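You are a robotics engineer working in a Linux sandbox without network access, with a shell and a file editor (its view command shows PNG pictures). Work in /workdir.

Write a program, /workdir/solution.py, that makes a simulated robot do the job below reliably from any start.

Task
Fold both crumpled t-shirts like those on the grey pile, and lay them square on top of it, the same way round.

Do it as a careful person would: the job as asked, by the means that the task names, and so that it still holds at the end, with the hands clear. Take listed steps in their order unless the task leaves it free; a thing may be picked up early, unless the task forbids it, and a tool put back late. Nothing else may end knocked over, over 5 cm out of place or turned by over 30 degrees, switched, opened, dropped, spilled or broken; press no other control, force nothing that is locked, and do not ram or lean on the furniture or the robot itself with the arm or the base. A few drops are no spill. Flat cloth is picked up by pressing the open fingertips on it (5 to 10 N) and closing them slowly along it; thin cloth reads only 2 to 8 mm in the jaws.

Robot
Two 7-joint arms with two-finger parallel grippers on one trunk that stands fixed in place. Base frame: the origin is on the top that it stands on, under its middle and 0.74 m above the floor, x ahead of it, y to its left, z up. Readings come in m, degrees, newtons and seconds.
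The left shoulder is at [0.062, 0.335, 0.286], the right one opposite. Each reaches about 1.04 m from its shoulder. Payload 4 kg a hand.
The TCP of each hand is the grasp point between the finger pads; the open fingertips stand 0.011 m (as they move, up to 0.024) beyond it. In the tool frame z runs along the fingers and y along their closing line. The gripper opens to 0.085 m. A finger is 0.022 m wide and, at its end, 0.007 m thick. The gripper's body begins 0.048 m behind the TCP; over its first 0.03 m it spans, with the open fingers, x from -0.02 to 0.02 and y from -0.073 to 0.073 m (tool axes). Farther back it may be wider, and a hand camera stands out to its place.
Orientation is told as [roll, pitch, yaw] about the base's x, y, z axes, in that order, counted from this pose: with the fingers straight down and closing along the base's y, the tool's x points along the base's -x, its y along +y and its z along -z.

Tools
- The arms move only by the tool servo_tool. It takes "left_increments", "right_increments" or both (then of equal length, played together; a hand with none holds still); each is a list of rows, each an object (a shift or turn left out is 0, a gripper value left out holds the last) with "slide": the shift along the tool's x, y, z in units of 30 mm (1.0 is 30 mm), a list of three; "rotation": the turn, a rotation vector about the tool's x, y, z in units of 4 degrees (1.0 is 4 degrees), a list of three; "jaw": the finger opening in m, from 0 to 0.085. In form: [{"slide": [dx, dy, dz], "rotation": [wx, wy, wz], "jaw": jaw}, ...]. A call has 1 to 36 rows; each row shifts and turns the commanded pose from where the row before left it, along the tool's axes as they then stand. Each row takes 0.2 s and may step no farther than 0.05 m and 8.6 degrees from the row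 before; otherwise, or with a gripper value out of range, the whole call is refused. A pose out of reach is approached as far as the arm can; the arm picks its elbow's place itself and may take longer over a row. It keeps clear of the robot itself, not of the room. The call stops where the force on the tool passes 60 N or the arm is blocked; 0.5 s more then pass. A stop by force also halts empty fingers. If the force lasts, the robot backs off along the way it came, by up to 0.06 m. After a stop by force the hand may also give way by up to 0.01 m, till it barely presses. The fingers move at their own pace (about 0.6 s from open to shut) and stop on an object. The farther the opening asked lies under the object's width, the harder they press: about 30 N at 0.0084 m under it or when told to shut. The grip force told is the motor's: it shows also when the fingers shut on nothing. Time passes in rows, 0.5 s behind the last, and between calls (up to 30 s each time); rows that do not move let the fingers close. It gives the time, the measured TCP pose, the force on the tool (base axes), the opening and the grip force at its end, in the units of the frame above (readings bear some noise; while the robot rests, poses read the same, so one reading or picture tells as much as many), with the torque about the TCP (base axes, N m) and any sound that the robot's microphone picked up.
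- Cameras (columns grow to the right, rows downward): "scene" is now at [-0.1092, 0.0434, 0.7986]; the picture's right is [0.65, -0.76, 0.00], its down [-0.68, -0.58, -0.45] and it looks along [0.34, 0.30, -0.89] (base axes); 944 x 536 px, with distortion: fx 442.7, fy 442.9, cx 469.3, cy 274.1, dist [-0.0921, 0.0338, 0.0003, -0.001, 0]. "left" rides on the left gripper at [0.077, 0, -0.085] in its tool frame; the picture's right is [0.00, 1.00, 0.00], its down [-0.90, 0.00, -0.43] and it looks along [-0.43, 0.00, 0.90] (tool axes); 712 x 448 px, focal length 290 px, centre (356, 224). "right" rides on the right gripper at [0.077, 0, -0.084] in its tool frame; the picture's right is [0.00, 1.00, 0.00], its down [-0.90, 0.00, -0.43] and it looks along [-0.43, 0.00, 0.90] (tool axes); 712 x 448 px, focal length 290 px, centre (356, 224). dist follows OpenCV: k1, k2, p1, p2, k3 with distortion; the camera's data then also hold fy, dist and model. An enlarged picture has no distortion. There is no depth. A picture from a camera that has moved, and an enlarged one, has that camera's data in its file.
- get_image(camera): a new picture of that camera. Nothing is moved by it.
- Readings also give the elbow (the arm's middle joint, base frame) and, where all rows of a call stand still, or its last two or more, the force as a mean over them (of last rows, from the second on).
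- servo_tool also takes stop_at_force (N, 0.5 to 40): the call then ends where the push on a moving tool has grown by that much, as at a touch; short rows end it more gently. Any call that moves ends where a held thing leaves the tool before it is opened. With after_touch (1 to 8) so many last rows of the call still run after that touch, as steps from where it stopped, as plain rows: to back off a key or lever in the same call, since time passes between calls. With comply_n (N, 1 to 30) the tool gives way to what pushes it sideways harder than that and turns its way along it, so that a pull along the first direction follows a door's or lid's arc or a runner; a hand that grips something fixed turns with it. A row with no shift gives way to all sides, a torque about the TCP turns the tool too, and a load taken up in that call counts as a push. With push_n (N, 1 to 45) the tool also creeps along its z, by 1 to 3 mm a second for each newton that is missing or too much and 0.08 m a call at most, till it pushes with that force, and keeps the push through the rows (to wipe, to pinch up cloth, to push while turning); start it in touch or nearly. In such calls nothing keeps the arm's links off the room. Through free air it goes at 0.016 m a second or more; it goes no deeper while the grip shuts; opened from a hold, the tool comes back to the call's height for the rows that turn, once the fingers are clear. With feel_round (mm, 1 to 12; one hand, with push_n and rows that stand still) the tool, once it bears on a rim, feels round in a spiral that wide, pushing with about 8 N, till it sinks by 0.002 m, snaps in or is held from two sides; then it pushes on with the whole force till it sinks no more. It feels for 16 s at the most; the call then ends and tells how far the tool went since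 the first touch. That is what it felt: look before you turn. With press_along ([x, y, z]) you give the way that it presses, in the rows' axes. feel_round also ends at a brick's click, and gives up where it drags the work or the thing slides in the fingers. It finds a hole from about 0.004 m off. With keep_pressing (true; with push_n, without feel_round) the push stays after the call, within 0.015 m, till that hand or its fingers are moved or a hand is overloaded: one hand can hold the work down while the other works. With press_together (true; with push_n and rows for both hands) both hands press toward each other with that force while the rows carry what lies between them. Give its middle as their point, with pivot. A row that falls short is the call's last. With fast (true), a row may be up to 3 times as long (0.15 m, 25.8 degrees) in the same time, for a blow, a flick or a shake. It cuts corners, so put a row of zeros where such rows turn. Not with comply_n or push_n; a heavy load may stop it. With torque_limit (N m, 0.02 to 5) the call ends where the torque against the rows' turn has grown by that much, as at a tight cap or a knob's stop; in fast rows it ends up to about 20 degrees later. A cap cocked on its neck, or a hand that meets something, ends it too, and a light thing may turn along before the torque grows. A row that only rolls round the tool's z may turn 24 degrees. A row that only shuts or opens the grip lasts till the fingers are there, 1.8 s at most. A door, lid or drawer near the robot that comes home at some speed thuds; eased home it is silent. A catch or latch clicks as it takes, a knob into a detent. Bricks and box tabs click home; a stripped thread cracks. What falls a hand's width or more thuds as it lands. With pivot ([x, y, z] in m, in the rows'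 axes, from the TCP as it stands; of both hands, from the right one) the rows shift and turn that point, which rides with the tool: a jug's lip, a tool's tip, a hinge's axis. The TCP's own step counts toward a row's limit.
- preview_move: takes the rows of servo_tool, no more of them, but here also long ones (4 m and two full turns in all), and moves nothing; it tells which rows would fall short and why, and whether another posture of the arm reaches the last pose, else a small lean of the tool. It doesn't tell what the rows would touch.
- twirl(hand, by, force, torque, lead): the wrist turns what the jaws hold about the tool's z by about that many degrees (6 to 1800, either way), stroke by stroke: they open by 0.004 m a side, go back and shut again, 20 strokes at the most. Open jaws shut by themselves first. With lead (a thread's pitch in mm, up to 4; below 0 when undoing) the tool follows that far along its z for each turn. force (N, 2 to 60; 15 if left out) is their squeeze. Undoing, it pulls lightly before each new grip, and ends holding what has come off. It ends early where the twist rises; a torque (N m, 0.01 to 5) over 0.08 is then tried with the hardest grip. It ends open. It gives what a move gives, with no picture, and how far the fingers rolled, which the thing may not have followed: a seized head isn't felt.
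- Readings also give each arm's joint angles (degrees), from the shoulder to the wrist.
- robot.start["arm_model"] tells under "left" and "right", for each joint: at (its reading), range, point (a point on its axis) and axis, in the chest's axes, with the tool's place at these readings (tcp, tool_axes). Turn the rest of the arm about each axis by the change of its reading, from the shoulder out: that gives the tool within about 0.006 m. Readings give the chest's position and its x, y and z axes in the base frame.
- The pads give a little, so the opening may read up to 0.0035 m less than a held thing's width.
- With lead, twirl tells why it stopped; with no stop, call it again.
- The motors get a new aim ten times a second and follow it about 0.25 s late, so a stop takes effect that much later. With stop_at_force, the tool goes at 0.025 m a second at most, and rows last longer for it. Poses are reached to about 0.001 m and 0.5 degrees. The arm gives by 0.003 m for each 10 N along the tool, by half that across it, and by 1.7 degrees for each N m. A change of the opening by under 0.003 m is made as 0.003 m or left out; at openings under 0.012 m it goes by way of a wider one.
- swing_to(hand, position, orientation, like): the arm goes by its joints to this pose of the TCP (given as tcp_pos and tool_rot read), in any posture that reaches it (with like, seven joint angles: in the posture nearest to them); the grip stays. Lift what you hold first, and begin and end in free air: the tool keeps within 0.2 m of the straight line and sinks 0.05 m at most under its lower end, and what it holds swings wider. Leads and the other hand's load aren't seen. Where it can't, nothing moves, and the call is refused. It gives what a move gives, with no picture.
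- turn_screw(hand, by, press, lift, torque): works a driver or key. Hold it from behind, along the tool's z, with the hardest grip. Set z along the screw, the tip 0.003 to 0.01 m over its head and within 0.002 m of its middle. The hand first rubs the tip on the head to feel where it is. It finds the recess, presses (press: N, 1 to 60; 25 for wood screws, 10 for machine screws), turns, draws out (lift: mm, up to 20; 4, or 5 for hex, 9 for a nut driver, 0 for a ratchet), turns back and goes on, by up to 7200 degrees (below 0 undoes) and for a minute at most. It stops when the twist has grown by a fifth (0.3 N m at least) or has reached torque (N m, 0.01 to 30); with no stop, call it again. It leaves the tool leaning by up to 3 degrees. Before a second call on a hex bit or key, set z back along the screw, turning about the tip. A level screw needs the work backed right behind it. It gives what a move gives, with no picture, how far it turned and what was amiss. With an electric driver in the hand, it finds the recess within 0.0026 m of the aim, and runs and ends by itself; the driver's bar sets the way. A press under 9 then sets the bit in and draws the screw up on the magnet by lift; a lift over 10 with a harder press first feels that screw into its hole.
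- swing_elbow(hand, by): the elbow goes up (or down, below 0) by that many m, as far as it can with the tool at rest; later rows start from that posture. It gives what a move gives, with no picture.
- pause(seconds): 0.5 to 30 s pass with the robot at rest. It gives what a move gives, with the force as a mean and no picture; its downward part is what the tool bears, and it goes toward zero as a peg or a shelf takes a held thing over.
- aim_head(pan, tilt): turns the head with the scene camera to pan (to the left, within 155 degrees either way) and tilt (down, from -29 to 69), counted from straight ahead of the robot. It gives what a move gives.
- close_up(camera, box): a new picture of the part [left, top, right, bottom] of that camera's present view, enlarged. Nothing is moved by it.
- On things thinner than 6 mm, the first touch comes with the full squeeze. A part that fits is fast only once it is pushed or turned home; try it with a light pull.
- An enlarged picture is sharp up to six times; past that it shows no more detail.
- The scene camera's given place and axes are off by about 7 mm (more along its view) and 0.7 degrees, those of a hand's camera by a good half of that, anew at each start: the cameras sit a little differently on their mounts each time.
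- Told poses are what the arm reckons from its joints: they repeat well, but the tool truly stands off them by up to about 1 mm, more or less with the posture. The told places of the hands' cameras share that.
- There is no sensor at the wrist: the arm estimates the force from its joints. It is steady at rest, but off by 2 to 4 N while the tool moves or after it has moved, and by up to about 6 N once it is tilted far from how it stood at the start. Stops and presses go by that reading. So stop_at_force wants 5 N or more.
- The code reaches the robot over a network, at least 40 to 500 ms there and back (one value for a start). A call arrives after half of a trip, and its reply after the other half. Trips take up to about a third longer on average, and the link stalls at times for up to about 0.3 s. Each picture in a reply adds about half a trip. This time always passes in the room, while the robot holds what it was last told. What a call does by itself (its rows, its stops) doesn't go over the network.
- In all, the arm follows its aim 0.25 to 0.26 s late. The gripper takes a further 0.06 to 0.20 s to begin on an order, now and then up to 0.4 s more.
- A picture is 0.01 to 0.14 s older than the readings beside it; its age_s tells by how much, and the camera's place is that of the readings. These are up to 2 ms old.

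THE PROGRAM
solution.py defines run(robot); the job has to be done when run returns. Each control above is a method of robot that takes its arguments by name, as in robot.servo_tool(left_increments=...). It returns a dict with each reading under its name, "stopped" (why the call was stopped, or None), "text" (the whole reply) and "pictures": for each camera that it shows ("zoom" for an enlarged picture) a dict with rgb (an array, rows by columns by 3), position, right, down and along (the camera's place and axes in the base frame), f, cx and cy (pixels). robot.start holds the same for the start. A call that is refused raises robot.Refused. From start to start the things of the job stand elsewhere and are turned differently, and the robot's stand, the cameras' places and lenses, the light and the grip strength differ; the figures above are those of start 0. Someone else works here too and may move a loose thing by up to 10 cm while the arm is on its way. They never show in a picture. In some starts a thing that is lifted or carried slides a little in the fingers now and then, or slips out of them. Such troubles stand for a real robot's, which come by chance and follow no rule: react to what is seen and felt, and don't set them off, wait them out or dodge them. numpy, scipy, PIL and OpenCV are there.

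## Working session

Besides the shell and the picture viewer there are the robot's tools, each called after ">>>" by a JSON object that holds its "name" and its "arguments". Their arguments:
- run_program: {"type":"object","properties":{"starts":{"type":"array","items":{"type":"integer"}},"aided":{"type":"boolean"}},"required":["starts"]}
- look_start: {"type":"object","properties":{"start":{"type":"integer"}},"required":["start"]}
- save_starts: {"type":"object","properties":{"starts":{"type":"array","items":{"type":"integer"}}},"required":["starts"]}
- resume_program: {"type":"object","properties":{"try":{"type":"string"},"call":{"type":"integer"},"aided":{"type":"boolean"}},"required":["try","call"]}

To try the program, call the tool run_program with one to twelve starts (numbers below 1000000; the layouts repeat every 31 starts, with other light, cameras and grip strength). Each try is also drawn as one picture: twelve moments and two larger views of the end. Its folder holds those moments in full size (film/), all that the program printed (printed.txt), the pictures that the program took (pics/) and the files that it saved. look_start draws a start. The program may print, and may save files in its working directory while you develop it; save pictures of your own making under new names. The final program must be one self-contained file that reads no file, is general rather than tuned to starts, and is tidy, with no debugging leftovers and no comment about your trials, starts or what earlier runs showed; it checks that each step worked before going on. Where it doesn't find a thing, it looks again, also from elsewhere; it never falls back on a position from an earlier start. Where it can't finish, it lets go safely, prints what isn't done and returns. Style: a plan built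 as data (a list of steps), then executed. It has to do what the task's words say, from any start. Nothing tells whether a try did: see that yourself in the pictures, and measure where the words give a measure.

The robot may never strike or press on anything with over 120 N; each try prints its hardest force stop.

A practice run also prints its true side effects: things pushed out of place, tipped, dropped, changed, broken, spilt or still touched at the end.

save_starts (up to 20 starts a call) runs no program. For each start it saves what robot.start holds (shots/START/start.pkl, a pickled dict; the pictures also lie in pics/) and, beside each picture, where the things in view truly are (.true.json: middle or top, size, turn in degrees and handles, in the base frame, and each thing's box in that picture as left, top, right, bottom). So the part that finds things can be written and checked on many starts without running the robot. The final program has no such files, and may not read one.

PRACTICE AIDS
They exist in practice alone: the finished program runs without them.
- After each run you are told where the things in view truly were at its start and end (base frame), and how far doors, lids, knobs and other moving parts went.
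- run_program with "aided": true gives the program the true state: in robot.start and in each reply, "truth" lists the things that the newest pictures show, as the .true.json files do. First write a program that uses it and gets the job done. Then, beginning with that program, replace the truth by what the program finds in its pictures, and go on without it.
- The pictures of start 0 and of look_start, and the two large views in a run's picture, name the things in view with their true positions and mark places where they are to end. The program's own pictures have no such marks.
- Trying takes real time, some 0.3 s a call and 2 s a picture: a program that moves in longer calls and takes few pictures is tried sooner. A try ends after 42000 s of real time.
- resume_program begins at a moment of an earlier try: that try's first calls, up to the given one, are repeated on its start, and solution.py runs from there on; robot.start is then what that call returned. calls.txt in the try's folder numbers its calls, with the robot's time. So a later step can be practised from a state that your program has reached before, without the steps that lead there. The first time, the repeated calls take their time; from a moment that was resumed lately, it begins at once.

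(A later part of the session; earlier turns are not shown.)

```bash
cd /workdir && cat src/25_shirt.py src/30_moves.py src/35_eyes.py
```

```text
# ------------------------------------------------------------------ the shirt's pattern

@dataclass
class Frame:
    """Axes on a garment: 'along' runs toward its collar and 'across' to the left of that."""
    origin: np.ndarray
    collar: float

    @property
    def along(self):
        return heading(self.collar)

    @property
    def across(self):
        return left_of(self.along)

    def place(self, local):
        return self.origin + np.asarray(local) @ [self.along, self.across]

    def local(self, points):
        return (points - self.origin) @ np.transpose([self.along, self.across])

    def carrying(self, local):
        return Frame(self.place(local.origin), self.collar + local.collar)


def mirrored(half):
    half = np.array(half, float)
    return np.vstack([half * [1, -1], half[::-1]])


def filled(polygon, step=0.03):
    """Points on and within a polygon."""
    grid = np.stack(np.meshgrid(*map(np.arange, polygon.min(0), polygon.max(0), (step, step))), -1).reshape(-1, 2)
    inside = [cv2.pointPolygonTest(np.float32(polygon), point.tolist(), False) > 0 for point in grid]
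    return np.vstack([resampled(polygon, step), grid[inside]])


# A flat t-shirt, counted from the middle of its hem.
HALF_BODY, ARMPIT, STRIPE, LENGTH = 0.157, 0.25, 0.262, 0.418
PATTERN = mirrored([(0, HALF_BODY), (ARMPIT, HALF_BODY), (0.255, 0.19), (0.32, 0.215), (0.4, 0.065), (LENGTH, 0.05)])
SLEEVES_TO_HEM, HEM_MISFIT = 0.34, 0.025
# Where the sides are folded under: narrower than the result, since the folds ease while it hangs.
FOLD_AT_HEM, FOLD_AT_SHOULDER = 0.088, 0.074
# Where the tucked shirt is taken to be doubled, and how far behind the pile's middle the fingers then end.
WAIST, WAIST_SPREAD, FOLD_BEHIND_MIDDLE = 0.192, 0.042, 0.09


class Sighting:
    """A garment as it lies in a chart."""

    def __init__(self, chart, patch, table):
        self.chart, self.patch, self.table = chart, patch, table
        self.outline = chart.outline(patch)
        self.middle = chart.places[patch].mean(0)
        self.hidden = chart.sample(ndimage.binary_dilation(~chart.seen, iterations=3), self.outline) > 0.5

    def covers(self, points):
        return self.chart.sample(self.patch, points) > 0.5

    def extent(self, start, direction):
        """How far the cloth reaches from a point on it."""
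        steps = np.arange(0, 0.5, 0.001)
        return steps[np.argmin(self.covers(start + steps[:, None] * direction))]

    def on_print(self, points):
        return self.chart.sample(self.patch & (self.chart.stripe | (self.chart.light > -0.38)), points) > 0.5

    def shows_print(self):
        return (self.chart.stripe & self.patch).sum() * self.chart.cell ** 2 > 0.0001

    def stripe(self):
        """A frame on the print's yellow stripe, if all of it shows; the collar may lie either way."""
        for patch in self.chart.patches(self.chart.stripe & self.patch, 0.001)[:1]:
            points = self.chart.places[patch]
            variances, axes = np.linalg.eigh(np.cov(points.T))
            if np.sqrt(12 * variances[1]) > 0.1:
                return Frame(points.mean(0), bearing(axes[:, 0]))
        return None

    def body(self):
        """The frame of a shirt that lies face up at its full length, else None."""
        frame = self.stripe()
        if frame is None:
            return None
        above, below = (self.extent(frame.origin, side * frame.along) for side in (1, -1))
        if above > below:
            frame, above, below = Frame(frame.origin, frame.collar + 180), below, above
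        if not (0.115 < above < 0.17 and STRIPE - 0.04 < below < STRIPE + 0.03):
            return None
        body, offsets = Frame(frame.place((-STRIPE, 0)), frame.collar), []
        for side in (-1, 1):
            half = np.median(self.half_widths(body, side, (0.06, 0.08, 0.1)))
            if half > 0.04 and not self.overhangs(body, side, [0.08]).all():
                offsets.append(side * (half - (HALF_BODY if half > 0.122 else FOLD_AT_HEM)))
        frame.collar -= np.degrees(np.mean(offsets or 0) / (STRIPE - 0.08))
        return Frame(frame.place((-STRIPE, 0)), frame.collar)

    def half_widths(self, body, side, levels):
        return np.array([self.extent(body.place((level, 0)), side * body.across) for level in levels])

    def overhangs(self, body, side, levels):
        """At which of those levels that side of the body reaches the table's edge."""
        return self.table.margin(body.place(np.c_[levels, side * self.half_widths(body, side, levels)])) < 0.003

    def is_open(self, body, side):
        """Whether that side of the body lies spread out."""
        levels = (0.06, 0.13, 0.2)
        lacking = HALF_BODY - self.half_widths(body, side, levels)
        return ((np.abs(lacking) < 0.025) | self.overhangs(body, side, levels) & (lacking > 0)).all()

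    def is_tucked(self, body, side):
        """Whether that side of the body is folded under, with nothing sticking out."""
        widths = self.half_widths(body, side, np.arange(0.05, 0.36, 0.02))
        return 0.05 < widths.min() and widths.max() < 0.115

    def fold_grips(self, body, side):
        """Where to take a flat shirt to tuck a side under: near the hem and near the shoulder."""
        hem = STRIPE - self.extent(body.place((STRIPE, side * 0.05)), -body.along)
        return body.place([(hem + 0.035, side * FOLD_AT_HEM), (0.35, side * FOLD_AT_SHOULDER)])

    def packet(self):
        """The frame on the stripe of a folded shirt, with the corners of its outline in that frame."""
        frame = self.stripe()
        if frame is None:
            raise Setback("the print of the folded shirt does not show")
        if frame.local(self.middle)[0] < 0:
            frame.collar += 180
        local = frame.local(self.outline)
        return frame, local.min(0), local.max(0)

    def corners(self):
        """Indices of the outline's convex corners."""
        before, after = (np.roll(self.outline, shift, 0) - self.outline for shift in (10, -10))
        turn = wrap(bearing(after) - bearing(-before))
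        return np.flatnonzero((turn == ndimage.maximum_filter1d(turn, 15, mode="wrap")) & (turn > 45))

    def hem_candidates(self):
        """Pairs of corners a hem's width apart, as (misfit to a straight edge with square sides, corners)."""
        count, sure = len(self.outline), ~self.hidden & (self.table.margin(self.outline) > -0.005)
        for first, last in itertools.permutations(self.corners(), 2):
            ends = self.outline[[last, first]]
            width = norm(ends[1] - ends[0])
            if abs(width - 2 * HALF_BODY + 0.015) < 0.045 and sure[[first, last]].all():
                local = Frame(ends.mean(0), bearing(ends[1] - ends[0]) - 90).local(self.outline)
                edge = np.arange(first, first + (last - first) % count) % count
                sides = [local[(index + way * np.arange(5, 40)) % count] for index, way in ((first, -1), (last, 1))]
                skews = sorted(np.abs(np.abs(side[:, 1]) - HALF_BODY).mean() + excess(0.15 - side[-1, 0]) / 2 for side in sides)
                bow = np.abs(local[edge, 0]).max() + 0.03 * (~sure[edge]).mean()
                yield bow / 2 + skews[0] + skews[1] / 4 + abs(width - 2 * HALF_BODY + 0.008) / 4, ends

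    def hem(self, held=None, by_hem=False):
        """The frame on the hem's middle with its half width, if it shows; 'held' is where the shirt was let go."""
        def misfit(candidate):
            as_held = held is not None and norm(candidate[1][:, None] - held).min(1).max() < 0.08
            return candidate[0] + as_held * (-0.03 if by_hem else 0.015)

        best = min(self.hem_candidates(), key=misfit, default=None)
        if best is None or misfit(best) > HEM_MISFIT:
            return None
        return self.frame_from(best[1]), norm(best[1][1] - best[1][0]) / 2

    def tips(self, held=None):
        """Points just within the outline's tips, the farthest first: from the middle, or from where it was held."""
        distance = norm(self.outline - self.middle)
        peaks = np.flatnonzero(distance == ndimage.maximum_filter1d(distance, 25, mode="wrap"))
        cloth = self.chart.places[self.patch]
        tips = [cloth[norm(cloth - self.outline[i]) < 0.028].mean(0) for i in peaks[np.argsort(-distance[peaks])]]
        if held is not None:
            tips.sort(key=lambda tip: -abs((tip - held[0]) @ left_of(held[-1] - held[0])))
        return [tip for tip in tips if self.table.margin(tip) > 0.015] or [self.middle]

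    def end_pairs(self, held=None):
        """The two tips farthest apart or, after two were held, the tip farthest aside with each of those."""
        tips = self.tips(held)
        if held is None or len(held) == 1:
            pairs = [max(itertools.product(tips, repeat=2), key=lambda pair: norm(pair[1] - pair[0]))]
        else:
            pairs = [(tips[0], min(tips, key=lambda tip: norm(tip - end))) for end in held]
        pairs.sort(key=lambda pair: -norm(pair[1] - pair[0]))
        return [np.array(pair) for pair in pairs if norm(pair[1] - pair[0]) > 0.34]

    def frame_from(self, ends):
        """The frame on the line between two points, looking toward the cloth."""
        frame = Frame(ends.mean(0), bearing(ends[1] - ends[0]) - 90)
        return Frame(frame.origin, frame.collar + 180 * (frame.local(self.middle)[0] < 0))

    def shoulders(self, body):
        """Where to take the shoulders of a shirt that lies at its full length, else None."""
        for half in (0.11, 0.095, 0.08, 0.065):
            starts = body.place([(0.1, -half), (0.1, half)])
            lengths = np.array([self.extent(start, body.along) for start in starts])
            grips = starts + (lengths[:, None] - 0.04) * body.along
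            if lengths.min() > 0.22 and self.table.margin(grips).min() > 0.01:
                return grips
        return None


# ------------------------------------------------------------------ paths for the hands

PRESSED, HOVER, HAUL_HEIGHT, TRAIL_LENGTH = -0.0015, 0.16, 0.6, 0.5
HUB = np.array([0.38, 0.0])
HEM_BITE, HEM_INSET, HEM_SPLAY, HEM_OPENING = 0.013, 0.026, 90, 0.045


def with_hover(keys):
    """Adds the places in free air from which a path begins and at which it ends."""
    first, last = (key.moved(HOVER * UP, level=0, firm=0, speed=0.2) for key in (keys[0], keys[-1]))
    return [first] + keys + [last]


def pair_ways(grips, closings, stages):
    """Ways for two hands to take cloth at two points and carry it through stages.

    A stage is (middle of the grips, how far they have turned or None for a turn at ease, height, speed).
    """
    middle, half, line = np.mean(grips, 0), norm(grips[1] - grips[0]) / 2, bearing(grips[1] - grips[0])
    for hands, at_ease in ((("right", "left"), 90), (("left", "right"), -90)):
        between = (wrap(line - at_ease) + wrap(line + stages[-1][1] - at_ease)) / 4
        poses = [np.array([*place, at_ease + (between if turn is None else wrap(line + turn - at_ease)), z, speed])
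                 for place, turn, z, speed in [(middle, 0, PRESSED, 0.2)] + stages]
        if max(abs(pose[2] - at_ease) for pose in poses) > 125:
            continue
        dense = poses[:1]
        for start, end in zip(poses, poses[1:]):
            count = int(abs(end[2] - start[2]) // 30) + 1
            dense += [np.r_[pose[:4], end[4]] for pose in np.linspace(start, end, count + 1)[1:]]
        yield {hand: with_hover([Key(at(pose[:2] + side * half * heading(pose[2]), pose[3]),
                                     closing + pose[2] - dense[0][2], 1.0 if i == 0 else 0.3 * (pose[3] < 0.02), pose[4])
                                 for i, pose in enumerate(dense)]) for hand, side, closing in zip(hands, (-1, 1), closings)}


def lay_ways(held, grips, goal, length, splay=0, run=None):
    """Lifts cloth of that length by its edge (frame 'held') till it hangs free, and trails it out into 'goal'.

    The closing lines point inward by the splay. With a run, only so much of the length is trailed out.
    """
    bite, aside = held.local(np.mean(grips, 0))
    turn, spare = goal.collar - held.collar, length - (run or length)
    stages = [(goal.place((max(along - spare, bite), aside)), turn, z, speed) for along, z, speed in (
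        (length + 0.02, length + 0.06, 0.22), (length + 0.02, length + 0.02, 0.04),
        (length - 0.05, length - 0.04, 0.15), (0.12, 0.11, 0.22), (0.04, 0.03, 0.15), (bite, 0.008, 0.1))]
    stages[:0] = [(0.6 * np.mean(grips, 0) + 0.4 * HUB, 0, 0.22, 0.25), (HUB, None, length + 0.06, 0.25)]
    return pair_ways(grips, held.collar - splay * np.sign(held.local(grips)[:, 1]), stages)


def hem_ways(held, half, goal):
    """Hangs a shirt by the corners of its hem and lays it flat."""
    grips = held.place([(HEM_BITE, side * (half - HEM_INSET)) for side in (-1, 1)])
    return lay_ways(held, grips, goal, LENGTH, HEM_SPLAY)


TUCK_PULL, TUCK_TWISTS, STACK_ARCH, STACK_PULL = 0.0, (0, 90), 44, 0.005


def tuck_ways(grips, outward, twist, height=0.14):
    """Lifts a shirt along a fold line till its side hangs, and lays it back over that side."""
    stages = [(np.mean(grips, 0) - outward * inward, 0, z, speed) for inward, z, speed in (
        (0.35 * height, 0.7 * height, 0.15), (height, height + 0.015, 0.15), (0.93 * height, 0.78 * height, 0.12),
        (0.53 * height, 0.32 * height, 0.12), (0.03, 0.025, 0.1), (0.004 - TUCK_PULL, 0.013, 0.06))]
    return pair_ways(grips, [bearing(outward) + twist] * 2, stages)


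def stack_ways(body, grips, pile, top):
    """Lifts a tucked shirt across its middle and lays it, doubled, on the pile with the hem half under.

    The hands lean apart, which arches the fold and keeps the hanging sides from spreading.
    """
    drop = LENGTH - WAIST - 0.02
    stages = [(np.mean(grips, 0), 0, 0.12, 0.15), (np.mean(grips, 0), 0, top + drop + 0.06, 0.2)]
    stages += [(pile.place((along - FOLD_BEHIND_MIDDLE, 0)), pile.collar - body.collar, top + z, speed)
               for along, z, speed in ((drop + 0.02, drop + 0.06, 0.15), (drop + 0.02, drop + 0.02, 0.05),
                                       (drop - 0.02, drop - 0.035, 0.12), (0.06, 0.045, 0.12), (0, 0.02, 0.06))]
    for paths in pair_ways(grips, [body.collar] * 2, stages):
        yield {hand: [key.moved(STACK_PULL * (i > 1) * unit(key.tip - paths[other(hand)][i].tip), arch=44 if i < 2 else STACK_ARCH)
                      for i, key in enumerate(keys)]
               for hand, keys in paths.items()}


def haul_route(hand, start, trail, berth):
    """Points from start to a trail's far end, as high as the arm is at ease, round the front of its stand."""
    base, end = SHOULDER[hand][:2], trail.place((TRAIL_LENGTH, 0))
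    first, last = bearing(start - base), bearing(end - base)
    corners = [start, *(base + berth * heading(np.linspace(first, last, 5 if abs(last - first) > 110 else 2)[1:-1])), end]
    points = np.vstack([start] + [np.linspace(a, b, int(norm(b - a) // 0.16) + 2)[1:]
                                  for a, b in zip(corners, corners[1:])]) - base
    radii = np.maximum(norm(points), berth)
    return np.c_[base + unit(points) * radii[:, None],
                 np.interp(radii, (0.2, 0.31, 0.55, 0.8), (0.3, HAUL_HEIGHT, HAUL_HEIGHT, 0.38))]


def trail_keys(hand, start, route, trail):
    """From a key on, lifts cloth till it hangs free, lands its low end and trails the rest out."""
    base = SHOULDER[hand][:2]
    tips = [at((start.tip + route[0]) / 2, max(0.25, start.tip[2])), *route, at(route[-1], min(0.44, route[-1, 2])),
            at(trail.place((0.1, 0)), 0.06), at(trail.origin, 0.012)]
    return [Key(tip, start.closing + 0.7 * (bearing(tip[:2] - base) - bearing(start.tip[:2] - base)),
                0.3 * (tip[2] < 0.02), 0.24) for tip in tips]


def haul_ways(hand, grip, closing, route, trail):
    start = Key(at(grip, PRESSED), closing, 1.0)
    yield {hand: with_hover([start] + trail_keys(hand, start, route, trail))}


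def tow_ways(start, end, top):
    """Rests the open fingertips on the pile and slides it along."""
    for hand in HANDS:
        out = (start + end) / 2 - SHOULDER[hand][:2]
        for lean in (-42, -36, -30, -15, 0, 15, 30):
            keys = [Key(at(spot, top), bearing(out) - 90, speed=0.1, lean=lean * unit(out), firm=3)
                    for spot in (start, end)]
            yield {hand: with_hover(keys)}


def push_ways(start, end, inward):
    """Pushes the pile low on its side with the open fingertips, the hand leaning away from it."""
    keys = [Key(at(spot, 0.005), bearing(inward) + 90, 0.25, 0.08, -30 * inward, 0.2)
            for spot in np.linspace(start, end, 3)]
    return ({hand: with_hover([keys[0].moved(at(-0.045 * inward, 0))] + keys + [keys[-1].moved(at(-0.045 * inward, 0))])}
            for hand in HANDS)


# ------------------------------------------------------------------ looking

CAMERA_ON_HAND = np.array([0.077, 0, -0.108])
# Turns the hand so that what it pointed at lies in the middle of what the fingers leave free of the picture.
AIM_CAMERA = Rotation.from_euler("y", 10.4, degrees=True).as_matrix()


@dataclass(eq=False)
class Garment:
    """A shirt or the pile, as last seen."""
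    name: str
    tint: np.ndarray
    middle: np.ndarray
    height: float
    footprint: np.ndarray = None
    let_go_at: np.ndarray = None
    moves: list = field(default_factory=list)
    tucked: list = field(default_factory=list)


class Eyes:
    """Finds the table and the garments with the head's and the hands' cameras."""

    def __init__(self, arms):
        self.arms, self.table = arms, None

    def view(self, camera):
        return View(self.arms.call("get_image", camera=camera)["pictures"][camera], camera, self.arms, self.table)

    def sweep_head(self):
        for pan in (120, -120, -50, 50, 0):
            self.arms.call("aim_head", pan=pan, tilt=69 if abs(pan) > 90 else 62)
            yield self.view("scene").chart((0, 0), 1.5, 0.005)

    def sweep_hands(self, spots):
        for spot in spots:
            if self.table.margin(spot) > 0:
                yield self.look_down(at(spot, 0), 0.6).chart(spot, 0.7, 0.005)

    def look_round(self):
        """Looks with the head, then with the hands where the arms hide the table; gives what each look shows."""
        for sweep in (self.sweep_head(), self.sweep_hands([(0.25, 0.62), (0.25, -0.62), (0.55, 0.35)]),
                      self.sweep_hands([(0.25, 0), (-0.15, 0.65), (-0.15, -0.65), (0.65, 0.65)]), self.sweep_head()):
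            charts = list(sweep)
            self.table = self.table or find_table(charts)
            yield sorted((thing for chart in charts for thing in find_things(chart, self.table)),
                         key=lambda thing: -thing[2])

    def look_down(self, target, distance):
        """A view from a hand's camera, as nearly from straight above the target as an arm can get."""
        leans = np.vstack([np.zeros((1, 2))] + [tilt * heading(np.arange(0, 360, 30)) for tilt in (8, 16, 26, 38)])
        rolls = np.arange(0, 360, 20)
        leans, rolls = np.repeat(leans, len(rolls), 0), np.tile(rolls, len(leans))
        gaze = tool_axes(rolls, leans)
        axes = gaze @ AIM_CAMERA
        tips = target - distance * gaze[..., 2] - axes @ CAMERA_ON_HAND
        options = []
        for hand in HANDS:
            near, joints, _ = strain(hand, tips, axes, Room(self.table.walls, parked_balls(other(hand))))
            costs = 3 * (near ** 2).sum(1) + (norm(leans) / 12) ** 2 + (joints[:, 6] / 120) ** 4
            options += [(costs[i], hand, i) for i in np.argsort(costs)[:3]]
        for _, hand, i in sorted(options):
            self.arms.park(other(hand))
            self.arms.set_jaws([hand], WIDE_OPEN)
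            if self.arms.swing(hand, tips[i], axes[i]) or self.arms.park(hand) and self.arms.swing(hand, tips[i], axes[i]):
                return self.view(hand)
        return self.view("scene")

    def find_in(self, chart, garment):
        cloth = np.uint8(chart.cloth(garment.tint) & (self.table.margin(chart.places) > -0.03))
        cloth = cv2.morphologyEx(cloth, cv2.MORPH_OPEN, np.ones((3, 3)))
        cloth = cv2.morphologyEx(cloth, cv2.MORPH_CLOSE, cv2.getStructuringElement(cv2.MORPH_ELLIPSE, (11, 11)))
        return next((Sighting(chart, patch, self.table) for patch in chart.patches(cloth)), None)

    def sight_from_above(self, garment, distance):
        """Looks down at a garment, and once more toward any part of it that is out of sight."""
        view = self.look_down(at(garment.middle, 0), distance)
        self.table.refine(view.chart(garment.middle, 0.5, 0.004))
        chart = view.chart(garment.middle, 0.5, 0.002, garment.height)
        sighting = self.find_in(chart, garment)
        if sighting is not None and sighting.hidden.sum() > 3:
            view = self.look_down(at((sighting.middle + 2 * sighting.outline[sighting.hidden].mean(0)) / 3, 0), distance)
            chart.fill_from(view.chart(garment.middle, 0.5, 0.002, garment.height))
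            sighting = self.find_in(chart, garment)
        return sighting

    def sight(self, garment, distance=0.6):
        """How a garment lies now; where it is no longer at its place, it is looked for all round."""
        sighting, rounds = self.sight_from_above(garment, distance), self.look_round()
        while sighting is None:
            things = next(rounds, None)
            if things is None:
                raise Setback(f"{garment.name} is nowhere to be seen")
            for _, garment.middle, _ in [thing for thing in things if same_colour(thing[0], garment.tint)][:2]:
                sighting = sighting or self.sight_from_above(garment, distance)
        garment.middle, garment.footprint = sighting.middle, filled(sighting.outline)
        return sighting

    def still_there(self, hand, garment, sighting):
        """Whether the cloth under a hovering hand lies as it was sighted."""
        below = self.arms.tip(hand)[:2]
        chart = self.view(hand).chart(below, 0.45, 0.003, garment.height, sighting.covers)
        before, now = sighting.covers(chart.places), chart.cloth(garment.tint)
        gone = ndimage.binary_erosion(before & ~now & chart.seen, iterations=5) & ~sighting.on_print(chart.places)
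        come = ndimage.binary_erosion(now & ~before, iterations=8)
        return not (gone | come)[(norm(chart.places - below) < 0.1) & (self.table.margin(chart.places) > 0)].any()


def same_colour(tint, other_tint):
    if tint is None or other_tint is None:
        return tint is other_tint
    return unit(tint) @ unit(other_tint) > 0.7
```

```bash
cd /workdir && cat src/40_places.py
```

```text
# ------------------------------------------------------------------ where things go on the table

STANDS, STAND_RADIUS = np.array([[0, 0], SHOULDER["left"][:2], SHOULDER["right"][:2]]), 0.048
BETWEEN_HANDS = np.array([0.3, 0.0])
FLAT_SHIRT = filled(PATTERN)
TUCKED_SHIRT = filled(mirrored([(0.035, FOLD_AT_HEM), (0.35, FOLD_AT_SHOULDER)]))
TRAIL = filled(mirrored([(0, 0.02), (0.15, 0.1), (0.35, 0.1), (TRAIL_LENGTH, 0.03)]))


def grid(low, high, step):
    return np.stack(np.meshgrid(*map(np.arange, low, high, (step, step))), -1).reshape(-1, 2)


def stand_clearance(points):
    return norm(points[:, None] - STANDS).min() - STAND_RADIUS


def shortfall(clearance, wanted, least):
    """The cost of a clearance: nothing where it is as wanted, 4 at the least that will do."""
    return np.inf if clearance < least else (2 * excess(wanted - clearance) / (wanted - least)) ** 2


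class Site:
    """The table with what lies on it, to tell where else there is room."""

    def __init__(self, table, things=(), reserved=()):
        """Things are (footprint, height); reserved are footprints that are to stay free."""
        footprints = [footprint for footprint, _ in things]
        self.table, self.room = table, Room(table.walls)
        self.things = cKDTree(np.vstack(footprints)) if things else None
        self.taken = cKDTree(np.vstack([*footprints, *reserved])) if things else None
        for thing in things:
            self.room = self.room.plus(balls_round(*thing))

    def crowding(self, points, overhang=0.0, berth=0.008):
        """The cost of laying something on those points, by the table's edges, the robot's stands and the things."""
        cost = (shortfall(self.table.margin(points).min(), 0.03, -overhang)
                + shortfall(stand_clearance(points), 0.04, berth))
        if self.taken and cost < np.inf:
            cost += shortfall(self.taken.query(points)[0].min(), 0.07, 0.02)
        return cost

    def hauls(self, hand, grip, trails):
        """Routes to the trails as (cost, route, trail): cloth should hang over the table and brush nothing."""
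        for (cost, trail), berth in itertools.product(trails[:200], (0.21, 0.31)):
            route = haul_route(hand, grip, trail, berth)
            below = route[1:, :2]
            cost += (shortfall(self.table.margin(below).min(), 0.06, -0.1) + shortfall(norm(below).min(), 0.2, 0.08)
                     + shortfall(-norm(np.vstack([below, trail.origin]) - SHOULDER[hand][:2]).max(), -0.6, -0.9)
                     + shortfall(-norm(grip - SHOULDER[hand][:2]), -0.65, -0.95)
                     + shortfall(route[:, 2].max(), HAUL_HEIGHT, 0.45))
            if self.things and (self.things.query(below)[0] < 0.08)[route[1:, 2] < HAUL_HEIGHT - 0.02].any():
                cost += 30
            yield cost, route, trail


def balls_round(footprint, height):
    """Balls that wrap a low thing."""
    middle = footprint.mean(0)
    rim = footprint[((footprint - middle) @ heading(np.arange(0, 360, 45)).T).argmax(0)]
    return np.c_[rim - 0.06 * unit(rim - middle), np.tile((height - 0.05, 0.05), (len(rim), 1))]


def tuck_fits(body, side, grips, site):
    for index, twist in enumerate(TUCK_TWISTS):
        if site.table.margin(grips).min() > (0.002 if twist else 0.014):
            if fits := feasible_fits(tuck_ways(grips, side * body.across, twist), site.room, 6 * index):
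                return fits
    return []


def waist_grips(body):
    return body.place([(WAIST, -WAIST_SPREAD), (WAIST, WAIST_SPREAD)])


def ease(fits):
    """The cost of the best of some fits, more where the cloth has to lie just so for it."""
    return min((fit.cost + 40 * excess(fit.worst - 0.7) for fit in fits), default=np.inf)


def first(item):
    return item[0]


def work_poses(site, collars):
    """Poses in which both hands can lay a shirt flat and tuck its sides, as (cost, cost of laying it so, frame)."""
    def cramped(body):
        tucked = body.place(TUCKED_SHIRT)
        return (site.crowding(body.place(FLAT_SHIRT), 0.2, -0.02) + shortfall(site.table.margin(tucked).min(), 0.05, 0.004)
                + shortfall(stand_clearance(tucked), 0.13, 0.07) + (norm(tucked.mean(0) - HUB) / 0.2) ** 2)

    bodies = [min((Frame((x, y) - LENGTH / 2 * heading(collar), collar) for x in np.arange(0.2, 0.42, 0.005)), key=cramped)
              for collar, y in itertools.product(collars, np.arange(-0.24, 0.25, 0.03))]
    for body in sorted(bodies, key=lambda body: cramped(body) + collars[body.collar])[:60]:
        cost = cramped(body)
        for side in (-1, 1):
            grips = body.place([(0.035, side * FOLD_AT_HEM), (0.35, side * FOLD_AT_SHOULDER)])
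            cost += cost < np.inf and ease(tuck_fits(body, side, grips, site)) / 2
        if cost < np.inf and (fits := feasible_fits(hem_ways(body, HALF_BODY, body), site.room)):
            yield cost, ease(fits) / 2, body


def stacking_place(table, home, shape, top):
    """Where the pile is to stand for both hands to reach it, and the poses of a flat shirt that go with that."""
    site, (front, along) = Site(table), table.normals[:2]

    def stacking(body, pile):
        return ease(feasible_fits(stack_ways(body, waist_grips(body), pile, top), site.room))

    def at_hub(collar):
        return Frame(HUB - WAIST * heading(collar), collar)

    turning = {collar: stacking(at_hub(collar), Frame(HUB + 0.35 * along, home.collar)) for collar in range(0, 360, 15)}
    easy = min(turning, key=turning.get)
    farthest = min(HUB @ along + 0.55, home.origin @ along + 0.05)
    piles = [Frame(front * (table.offsets[0] - inside) + along * (farthest - nearer), home.collar)
             for inside in (0.095, 0.05, 0.07, 0.13, 0.18) for nearer in np.arange(0, 0.2, 0.025)]
    poses = list(work_poses(Site(table, [(piles[0].place(shape), top)]), turning))
    options = []
    for pile in [home] + piles:
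        outline = cKDTree(pile.place(shape))
        beside = [(cost + shortfall(outline.query(body.place(FLAT_SHIRT))[0].min(), 0.09, 0.025), lay, body)
                  for cost, lay, body in poses]
        beside = sorted((pose for pose in beside if pose[0] < np.inf),
                        key=lambda pose: pose[0] + pose[1] + turning[pose[2].collar])
        cost = site.crowding(pile.place(shape), 0.07) + 4 * (pile is not home) + 5 * norm(pile.origin - home.origin)
        if beside and cost < np.inf:
            costs = ([cost + lay for cost, lay, _ in beside] + [25] * 3)[:4]
            options.append((cost + (costs[0] + np.mean(costs) + stacking(at_hub(easy), pile)) / 2, pile, beside[:10]))
    for _, pile, beside in sorted(options, key=first)[:8]:
        beside = [(cost + stacking(body, pile) / 2, body) for cost, _, body in beside]
        least = min(map(first, beside))
        if least < np.inf:
            return pile, [(cost - least, body) for cost, body in beside if cost < np.inf]
    raise Setback("there is no room to fold a shirt within reach of both hands")


def unfolding_poses(site):
    """Where to trail out a shirt held by its sleeves: (cost, frame on the held line, length there is room for)."""
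    for run, collar in itertools.product((SLEEVES_TO_HEM, 0.3, 0.26, 0.22), range(-120, 121, 15)):
        shape = filled(mirrored([(0, 0.215), (0.06, 0.215), (0.1, HALF_BODY), (run - 0.03, HALF_BODY)]))
        goals = [Frame(middle - run / 2 * heading(collar), collar) for middle in grid((0.17, -0.26), (0.42, 0.3), 0.0125)]
        costs = np.array([site.crowding(goal.place(shape)) + (norm(goal.place((run / 2, 0)) - HUB) / 0.2) ** 2
                          + shortfall(goal.origin[0], 0.16, 0.07) for goal in goals])
        origins = np.array([goal.origin for goal in goals])
        for _ in range(2):
            cost, goal = costs.min() + 40 * (SLEEVES_TO_HEM - run), goals[costs.argmin()]
            costs[norm(origins - goal.origin) < 0.05] = np.inf
            yield cost, goal, run


def trail_poses(site, middles, step, preference):
    """Where a shirt can be trailed out, as (cost, frame from the hand's end on), the best first."""
    poses = []
    for middle, collar in itertools.product(middles, range(0, 360, step)):
        frame = Frame(middle - TRAIL_LENGTH / 2 * heading(collar), collar)
        poses.append((site.crowding(frame.place(TRAIL), 0.03) + preference(middle, collar), frame))
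    return sorted((pose for pose in poses if pose[0] < np.inf), key=lambda pose: pose[0])


def trails_between_hands(site):
    return trail_poses(site, grid((0.17, -0.24), (0.4, 0.25), 0.04), 15,
                       lambda middle, collar: (norm(middle - BETWEEN_HANDS) / 0.15) ** 2 + (wrap(collar - 90, 180) / 35) ** 2)


def trails_aside(site, start):
    middles = grid((-0.4, -0.96), (0.8, 1), 0.06)
    return trail_poses(site, middles[np.abs(middles[:, 1]) > 0.45], 45,
                       lambda middle, _: ((norm(middle - STANDS[1:]).min() - 0.42) / 0.1) ** 2 + 2 * norm(middle - start))


def next_stop(pile, goal, shape, table, longest):
    """The next place of the pile on its way to a goal, going round the front of the robot's stands."""
    way = goal - pile.origin
    stop = pile.origin + way / np.ceil(norm(way) / longest)
    outline = pile.place(shape) - pile.origin
    least = min(0.02, stand_clearance(outline + pile.origin), stand_clearance(outline + goal)) - 0.002

    def clear(start, end):
        return all(stand_clearance(outline + spot) >= least for spot in np.linspace(start, end, 30))

    for out in np.arange(0, 0.2, 0.005):
        spot = stop + out * table.normals[0]
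        if clear(pile.origin, spot) and clear(spot, goal) and table.margin(spot) > 0.045:
            return spot
    raise Setback("there is no free way for the pile")
```

```bash
cd /workdir && cat src/50_job.py
```

```text
# ------------------------------------------------------------------ the job

PILE_TOP, FOLDED_THICKNESS = 0.04, 0.025


class Spoilt(Setback):
    """The shirt no longer lies as the next fold needs it."""


class Job:
    """The steps of the job, each of which looks first and checks its result."""

    def __init__(self, robot):
        self.arms = Arms(robot)
        self.eyes = Eyes(self.arms)
        self.shirts, self.stacked, self.in_hand = [], [], None
        self.pile = self.pile_pose = self.pile_shape = self.pile_under_print = None
        self.home = self.stacking_pose = self.work_poses = None

    # -------------------------------------------------------------- finding the things

    def survey(self):
        things = []
        for seen in self.eyes.look_round():
            things += seen
            coloured = [thing for thing in things if thing[0] is not None]
            shirts = coloured[:1] + [thing for thing in coloured if not same_colour(thing[0], coloured[0][0])][:1]
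            piles = [thing for thing in things if thing[0] is None]
            if len(shirts) == 2 and piles:
                break
        else:
            raise Setback("the two shirts and the pile are not all to be seen")
        self.pile = Garment("the pile", None, piles[0][1], PILE_TOP)
        shirts.sort(key=lambda thing: norm(thing[1] - self.pile.middle))
        self.shirts = [Garment(name, tint, middle, 0.005)
                       for name, (tint, middle, _) in zip(("the first shirt", "the second shirt"), shirts)]
        for shirt in self.shirts:
            self.eyes.sight(shirt)
        print_frame, low, high = self.eyes.sight(self.pile, 0.45).packet()
        self.pile_under_print = Frame((low + high) / 2, 0)
        length, width = (high - low) / 2 + 0.006
        self.pile_shape = filled(mirrored([(-length, width), (length, width)]))
        self.pile_pose = self.home = print_frame.carrying(self.pile_under_print)

    def choose_places(self):
        self.stacking_pose, self.work_poses = stacking_place(self.eyes.table, self.home, self.pile_shape,
                                                             PILE_TOP + FOLDED_THICKNESS)

    def find_pile(self):
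        """The pile's pose, from the print of the shirt on its top."""
        print_frame, _, _ = self.eyes.sight(([self.pile] + self.stacked)[-1], 0.45).packet()
        self.pile_pose = print_frame.carrying(self.pile_under_print)
        return self.pile_pose

    @property
    def top(self):
        return PILE_TOP + FOLDED_THICKNESS * len(self.stacked)

    def site(self, but, reserved=()):
        """The table with all that lies on it, but for one garment."""
        things = [(shirt.footprint, 0.07) for shirt in self.shirts if shirt is not but and shirt not in self.stacked]
        if but is not self.pile:
            things.append((self.pile_pose.place(self.pile_shape), self.top + 0.01))
        return Site(self.eyes.table, things, reserved)

    # -------------------------------------------------------------- handling cloth

    def carry(self, shirt, sighting, fits, opening, sweep=0.012):
        """Pinches the shirt, takes it along the first of the fits that will do, and lets it go."""
        arms, shirt.let_go_at = self.arms, None
        paths = arms.go_to_start(fits, opening)
        if not all(self.eyes.still_there(hand, shirt, sighting) for hand in paths):
            raise Setback(f"{shirt.name} has been moved")
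        self.in_hand = shirt
        if not arms.pinch({hand: keys[1] for hand, keys in paths.items()}, opening):
            self.put_down({hand: [keys[1].moved(0.012 * UP), keys[0]] for hand, keys in paths.items()}, 0)
            raise Setback("the fingers did not catch the cloth")
        shirt.middle = np.mean([keys[i].tip[:2] for keys in paths.values() for i in (-2, -5)], 0)
        self.put_down({hand: keys[2:] for hand, keys in paths.items()}, sweep)

    def put_down(self, paths, sweep):
        """Takes the shirt in hand along the paths and lets go of it before their last key."""
        shirt = self.in_hand
        if len(paths) == 1 and len(keys := next(iter(paths.values()))) > 4:
            (hand,) = paths
            self.arms.follow({hand: keys[:-4]})
            self.arms.raise_elbow(hand)
            paths = {hand: keys[-4:]}
        self.arms.follow({hand: keys[:-1] for hand, keys in paths.items()})
        self.arms.release({hand: keys[-2] for hand, keys in paths.items()}, shirt.middle, sweep)
        self.in_hand, shirt.let_go_at = None, np.array([keys[-2].tip[:2] for keys in paths.values()])
        self.arms.follow({hand: keys[-1:] for hand, keys in paths.items()})

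    def let_go(self):
        """Frees the hands wherever they are; a shirt that hangs from one is laid on the table first."""
        arms = self.arms
        holding = [hand for hand in HANDS if self.in_hand and arms.holds(hand) and arms.tip(hand)[2] > 0.06][:1]
        empty = [hand for hand in HANDS if hand not in holding]
        arms.set_jaws([hand for hand in empty if arms.opening(hand) < LET_GO], LET_GO)
        arms.follow({hand: [arms.key(hand).moved(excess(HOVER - arms.tip(hand)[2]) * UP)] for hand in HANDS})
        for hand in empty:
            arms.park(hand)
        for hand in holding:
            site, start = self.site(self.in_hand), arms.key(hand)
            hauls = sorted(site.hauls(hand, start.tip[:2], trails_between_hands(site)), key=lambda haul: haul[0])
            fits = [fit_leans({hand: with_hover([start] + trail_keys(hand, start, route, trail))[1:]}, site.room)
                    for _, route, trail in hauls[:10]]
            self.in_hand.middle = BETWEEN_HANDS
            self.in_hand.moves.append("haul")
            self.put_down({hand: min(fits, key=lambda fit: fit.cost).paths[hand][1:]}, 0.012)
        self.in_hand = None

    def haul_fits(self, sighting, tips, site, trails):
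        """Ways to take a shirt by the first tip that will do and trail it out along one of the trails."""
        for tip in tips + [sighting.middle]:
            fits = easiest([(cost + twist / 45, haul_ways(hand, tip, bearing(tip - sighting.middle) + twist, route, trail))
                            for hand in HANDS for cost, route, trail in site.hauls(hand, tip, trails)
                            for twist in (0, 90)], site.room, 60)
            if fits:
                return fits
        return []

    def ends_fits(self, grips, site, facing=None):
        """Ways to hang a shirt by two points and trail it out; the side that looks toward 'facing' comes up."""
        held = Frame(grips.mean(0), wrap(bearing(grips[1] - grips[0]) + 90, 180) if facing is None else facing)

        def ways(goal, run):
            layings = [paths for splay in (0, 90) for paths in lay_ways(held, grips, goal, SLEEVES_TO_HEM, splay, run)]
            hem = Frame(goal.place((run - 0.045, 0)), goal.collar + 180)
            if layings and any(feasible_fits(hem_ways(hem, HALF_BODY, body), site.room) for _, body in self.work_poses[:4]):
                yield from layings

        return easiest([(cost + (goal.collar / 60) ** 2, ways(goal, run)) for cost, goal, run in unfolding_poses(site)],
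                       site.room, 60)

    def hem_fits(self, hem, site):
        """Ways to hang a shirt by its hem and lay it flat where it can be folded."""
        return easiest([(cost, hem_ways(*hem, body)) for cost, body in self.work_poses], site.room)

    # -------------------------------------------------------------- the steps for a shirt

    def set_aside(self, index):
        """Takes a shirt out of the room that the other one and the pile will need."""
        shirt = self.shirts[index]
        reserved = [min(self.work_poses, key=lambda pose: pose[0])[1].place(FLAT_SHIRT),
                    BETWEEN_HANDS + grid((-0.2, -0.25), (0.2, 0.26), 0.05)]
        reserved += [Frame(spot, self.home.collar).place(self.pile_shape)
                     for spot in np.linspace(self.home.origin, self.stacking_pose.origin, 8)]
        for _ in range(4):
            sighting, site = self.eyes.sight(shirt), self.site(shirt, reserved)
            if site.taken.query(shirt.footprint)[0].min() > 0.02:
                return
            fits = self.haul_fits(sighting, sighting.tips(), site, trails_aside(site, shirt.middle))
            self.carry(shirt, sighting, fits, 0.035)
        raise Setback(f"{shirt.name} is still in the way")

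    def ready_to_fold(self, sighting, site):
        body = sighting.body()
        return (body is not None and all(sighting.is_open(body, side) for side in (-1, 1))
                and all(tuck_fits(body, side, sighting.fold_grips(body, side), site) for side in (-1, 1))
                and feasible_fits(stack_ways(body, waist_grips(body), self.stacking_pose, self.top), Room(site.table.walls)))

    def spreading_moves(self, shirt, sighting, site):
        """The moves that bring a shirt nearer to lying flat and face up, the most direct first."""
        done = shirt.moves
        held = None if done[-1:] in ([], ["fold"]) else shirt.let_go_at
        laid_flat = done[-1:] == ["hem"] and held is not None
        hem = sighting.hem(held, laid_flat)
        if (hem or laid_flat) and not (len(done) >= 6 and {*done[-6:]} <= {"hem", "shoulders"}):
            body = sighting.frame_from(held) if laid_flat else hem[0]
            shoulders = sighting.shoulders(body)
            if laid_flat and shoulders is not None and not sighting.shows_print():
                yield "shoulders", self.ends_fits(shoulders, site, body.collar)
            elif hem and done[-2:] != ["hem"] * 2:
                fits = self.hem_fits(hem, site)
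                yield "hem", fits[laid_flat:] + fits[:laid_flat]
            if shoulders is not None:
                yield "shoulders", self.ends_fits(shoulders, site, body.collar + 180)
        if done[-3:] != ["ends"] * 3:
            for grips in sighting.end_pairs(held):
                yield "ends", self.ends_fits(grips, site)
        tips = sighting.tips(held)
        if held is not None and len(held) == 1:
            tips.sort(key=lambda tip: -norm(tip - held[0]))
        yield "haul", self.haul_fits(sighting, tips, site, trails_between_hands(site))

    def spread(self, index):
        """Gets a shirt flat and face up between the hands."""
        shirt = self.shirts[index]
        shirt.tucked = []
        for _ in range(16):
            sighting, site = self.eyes.sight(shirt), self.site(shirt)
            if self.ready_to_fold(sighting, site):
                return
            move, fits = next((move for move in self.spreading_moves(shirt, sighting, site) if move[1]), (None, []))
            shirt.moves.append(move)
            self.carry(shirt, sighting, fits, *((HEM_OPENING, 0.035) if move == "hem" else (0.035,)))
        raise Setback(f"{shirt.name} does not come to lie flat")

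    def tuck_sides(self, index):
        """Folds both sides with their sleeves under, first the one farther from the table's edge."""
        shirt = self.shirts[index]
        while True:
            sighting, site = self.eyes.sight(shirt), self.site(shirt)
            body = sighting.body()
            sides = [side for side in (-1, 1) if side not in shirt.tucked]
            if not (body and all(sighting.is_tucked(body, side) for side in shirt.tucked)
                    and all(sighting.is_open(body, side) for side in sides)):
                raise Spoilt(f"the sides of {shirt.name} do not lie as they should")
            if not sides:
                return
            side = min(sides, key=lambda side: side * body.across @ site.table.normals[0])
            fits = tuck_fits(body, side, sighting.fold_grips(body, side), site)
            if not fits:
                raise Spoilt(f"{shirt.name} cannot be folded where it lies")
            shirt.moves.append("fold")
            self.carry(shirt, sighting, fits, 0.03)
            shirt.tucked.append(side)

    def stack(self, index):
        """Doubles a tucked shirt onto the pile."""
        shirt = self.shirts[index]
        sighting = self.eyes.sight(shirt)
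        body = sighting.body()
        if body is None or not all(sighting.is_tucked(body, side) for side in (-1, 1)):
            raise Spoilt(f"{shirt.name} has come unfolded")
        pile = self.find_pile()
        fits = feasible_fits(stack_ways(body, waist_grips(body), pile, self.top), Room(self.eyes.table.walls))
        if not fits:
            raise Spoilt(f"{shirt.name} cannot be carried from where it lies")
        self.carry(shirt, sighting, fits, 0.055)
        shirt.middle, shirt.height = pile.origin, self.top + 0.015
        print_frame, _, _ = self.eyes.sight(shirt, 0.45).packet()
        self.stacked.append(shirt)
        self.pile_under_print = Frame(print_frame.local(pile.origin), pile.collar - print_frame.collar)

    # -------------------------------------------------------------- the steps for the pile

    def tow_pile(self, pile, stop):
        """Slides the bare pile by its top, pressing firmly enough that the lower shirt comes along."""
        ahead = 0.05 * unit(stop - pile.origin)
        fits = feasible_fits(tow_ways(pile.origin + ahead, stop + ahead, PILE_TOP), self.site(self.pile).room)
        (hand, (_, start, end, above)), = self.arms.go_to_start(fits, 0.06).items()
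        self.arms.follow({hand: [start.moved(0.025 * UP, speed=0.2)]})
        self.arms.touch_down(hand, 0.04)
        pressed = (self.arms.tip(hand)[2] - 0.01 - PILE_TOP) * UP
        self.arms.follow({hand: [start.moved(pressed), end.moved(pressed), end.moved(pressed), above]})

    def push_pile(self, pile, goal, stop):
        """Pushes the pile by its lowest shirt, so that the folded ones on it are not touched."""
        way = goal.local(stop) - goal.local(pile.origin)
        axis = np.abs(way).argmax()
        way[1 - axis] = np.clip(way[1 - axis], -0.33 * abs(way[axis]), 0.33 * abs(way[axis]))
        inward = np.sign(way[axis]) * (goal.along, goal.across)[axis]
        start = pile.origin - inward * (self.pile_shape[:, axis].max() + 0.007)
        fits = feasible_fits(push_ways(start, start + goal.place(way) - goal.origin, inward), self.site(self.pile).room)
        paths = self.arms.go_to_start(fits, 0.06)
        self.arms.follow({hand: keys[1:] for hand, keys in paths.items()})

    def slide_pile(self, goal, tolerance):
        for _ in range(8):
            pile = self.find_pile()
            if norm(pile.origin - goal.origin) < tolerance:
                return
            stop = next_stop(pile, goal.origin, self.pile_shape, self.eyes.table, 0.25)
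            if self.stacked:
                self.push_pile(pile, goal, stop)
            else:
                self.tow_pile(pile, stop)
        raise Setback("the pile does not slide to its place")

    def fetch_pile(self):
        self.slide_pile(self.stacking_pose, 0.025)

    def return_pile(self):
        self.slide_pile(self.home, 0.015)

    def withdraw(self):
        if not all([self.arms.park(hand) for hand in HANDS]):
            raise Setback("the hands are not clear")


@dataclass
class Step:
    title: str
    action: callable
    arguments: tuple = ()
    restart: int = None  # the step to go back to if the shirt is spoilt


def make_plan(job):
    plan = [Step("find the shirts and the pile", job.survey),
            Step("choose where to fold", job.choose_places),
            Step("set the second shirt aside", job.set_aside, (1,))]
    for index, name in enumerate(("first", "second")):
        restart = len(plan)
        plan += [Step(f"spread the {name} shirt", job.spread, (index,)),
                 Step(f"fold the sides of the {name} shirt under", job.tuck_sides, (index,), restart),
                 Step(f"have the pile within reach for the {name} shirt", job.fetch_pile),
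                 Step(f"lay the {name} shirt on the pile", job.stack, (index,), restart)]
    return plan + [Step("put the pile back in its place", job.return_pile),
                   Step("take the hands away", job.withdraw)]


def execute(plan, job, tries=6):
    """Runs the steps in turn, trying again after a setback; gives the steps that are left undone."""
    index, setbacks = 0, [0] * len(plan)
    while index < len(plan) and setbacks[index] < tries:
        step = plan[index]
        try:
            step.action(*step.arguments)
            index += 1
        except Setback as setback:
            print(f"Setback in '{step.title}': {setback}")
            setbacks[index] += 1
            if isinstance(setback, Spoilt) and setbacks[index] < tries:
                index = step.restart
            for _ in range(tries):
                try:
                    job.let_go()
                    break
                except Setback as further:
                    print(f"Setback in letting go: {further}")
    return plan[index:]


def run(robot):
    job = Job(robot)
    plan = make_plan(job)
    undone = execute(plan[:-2], job)
    undone += execute(plan[-2:], job) if job.home else []
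    for step in undone:
        print(f"Not done: {step.title}")
```

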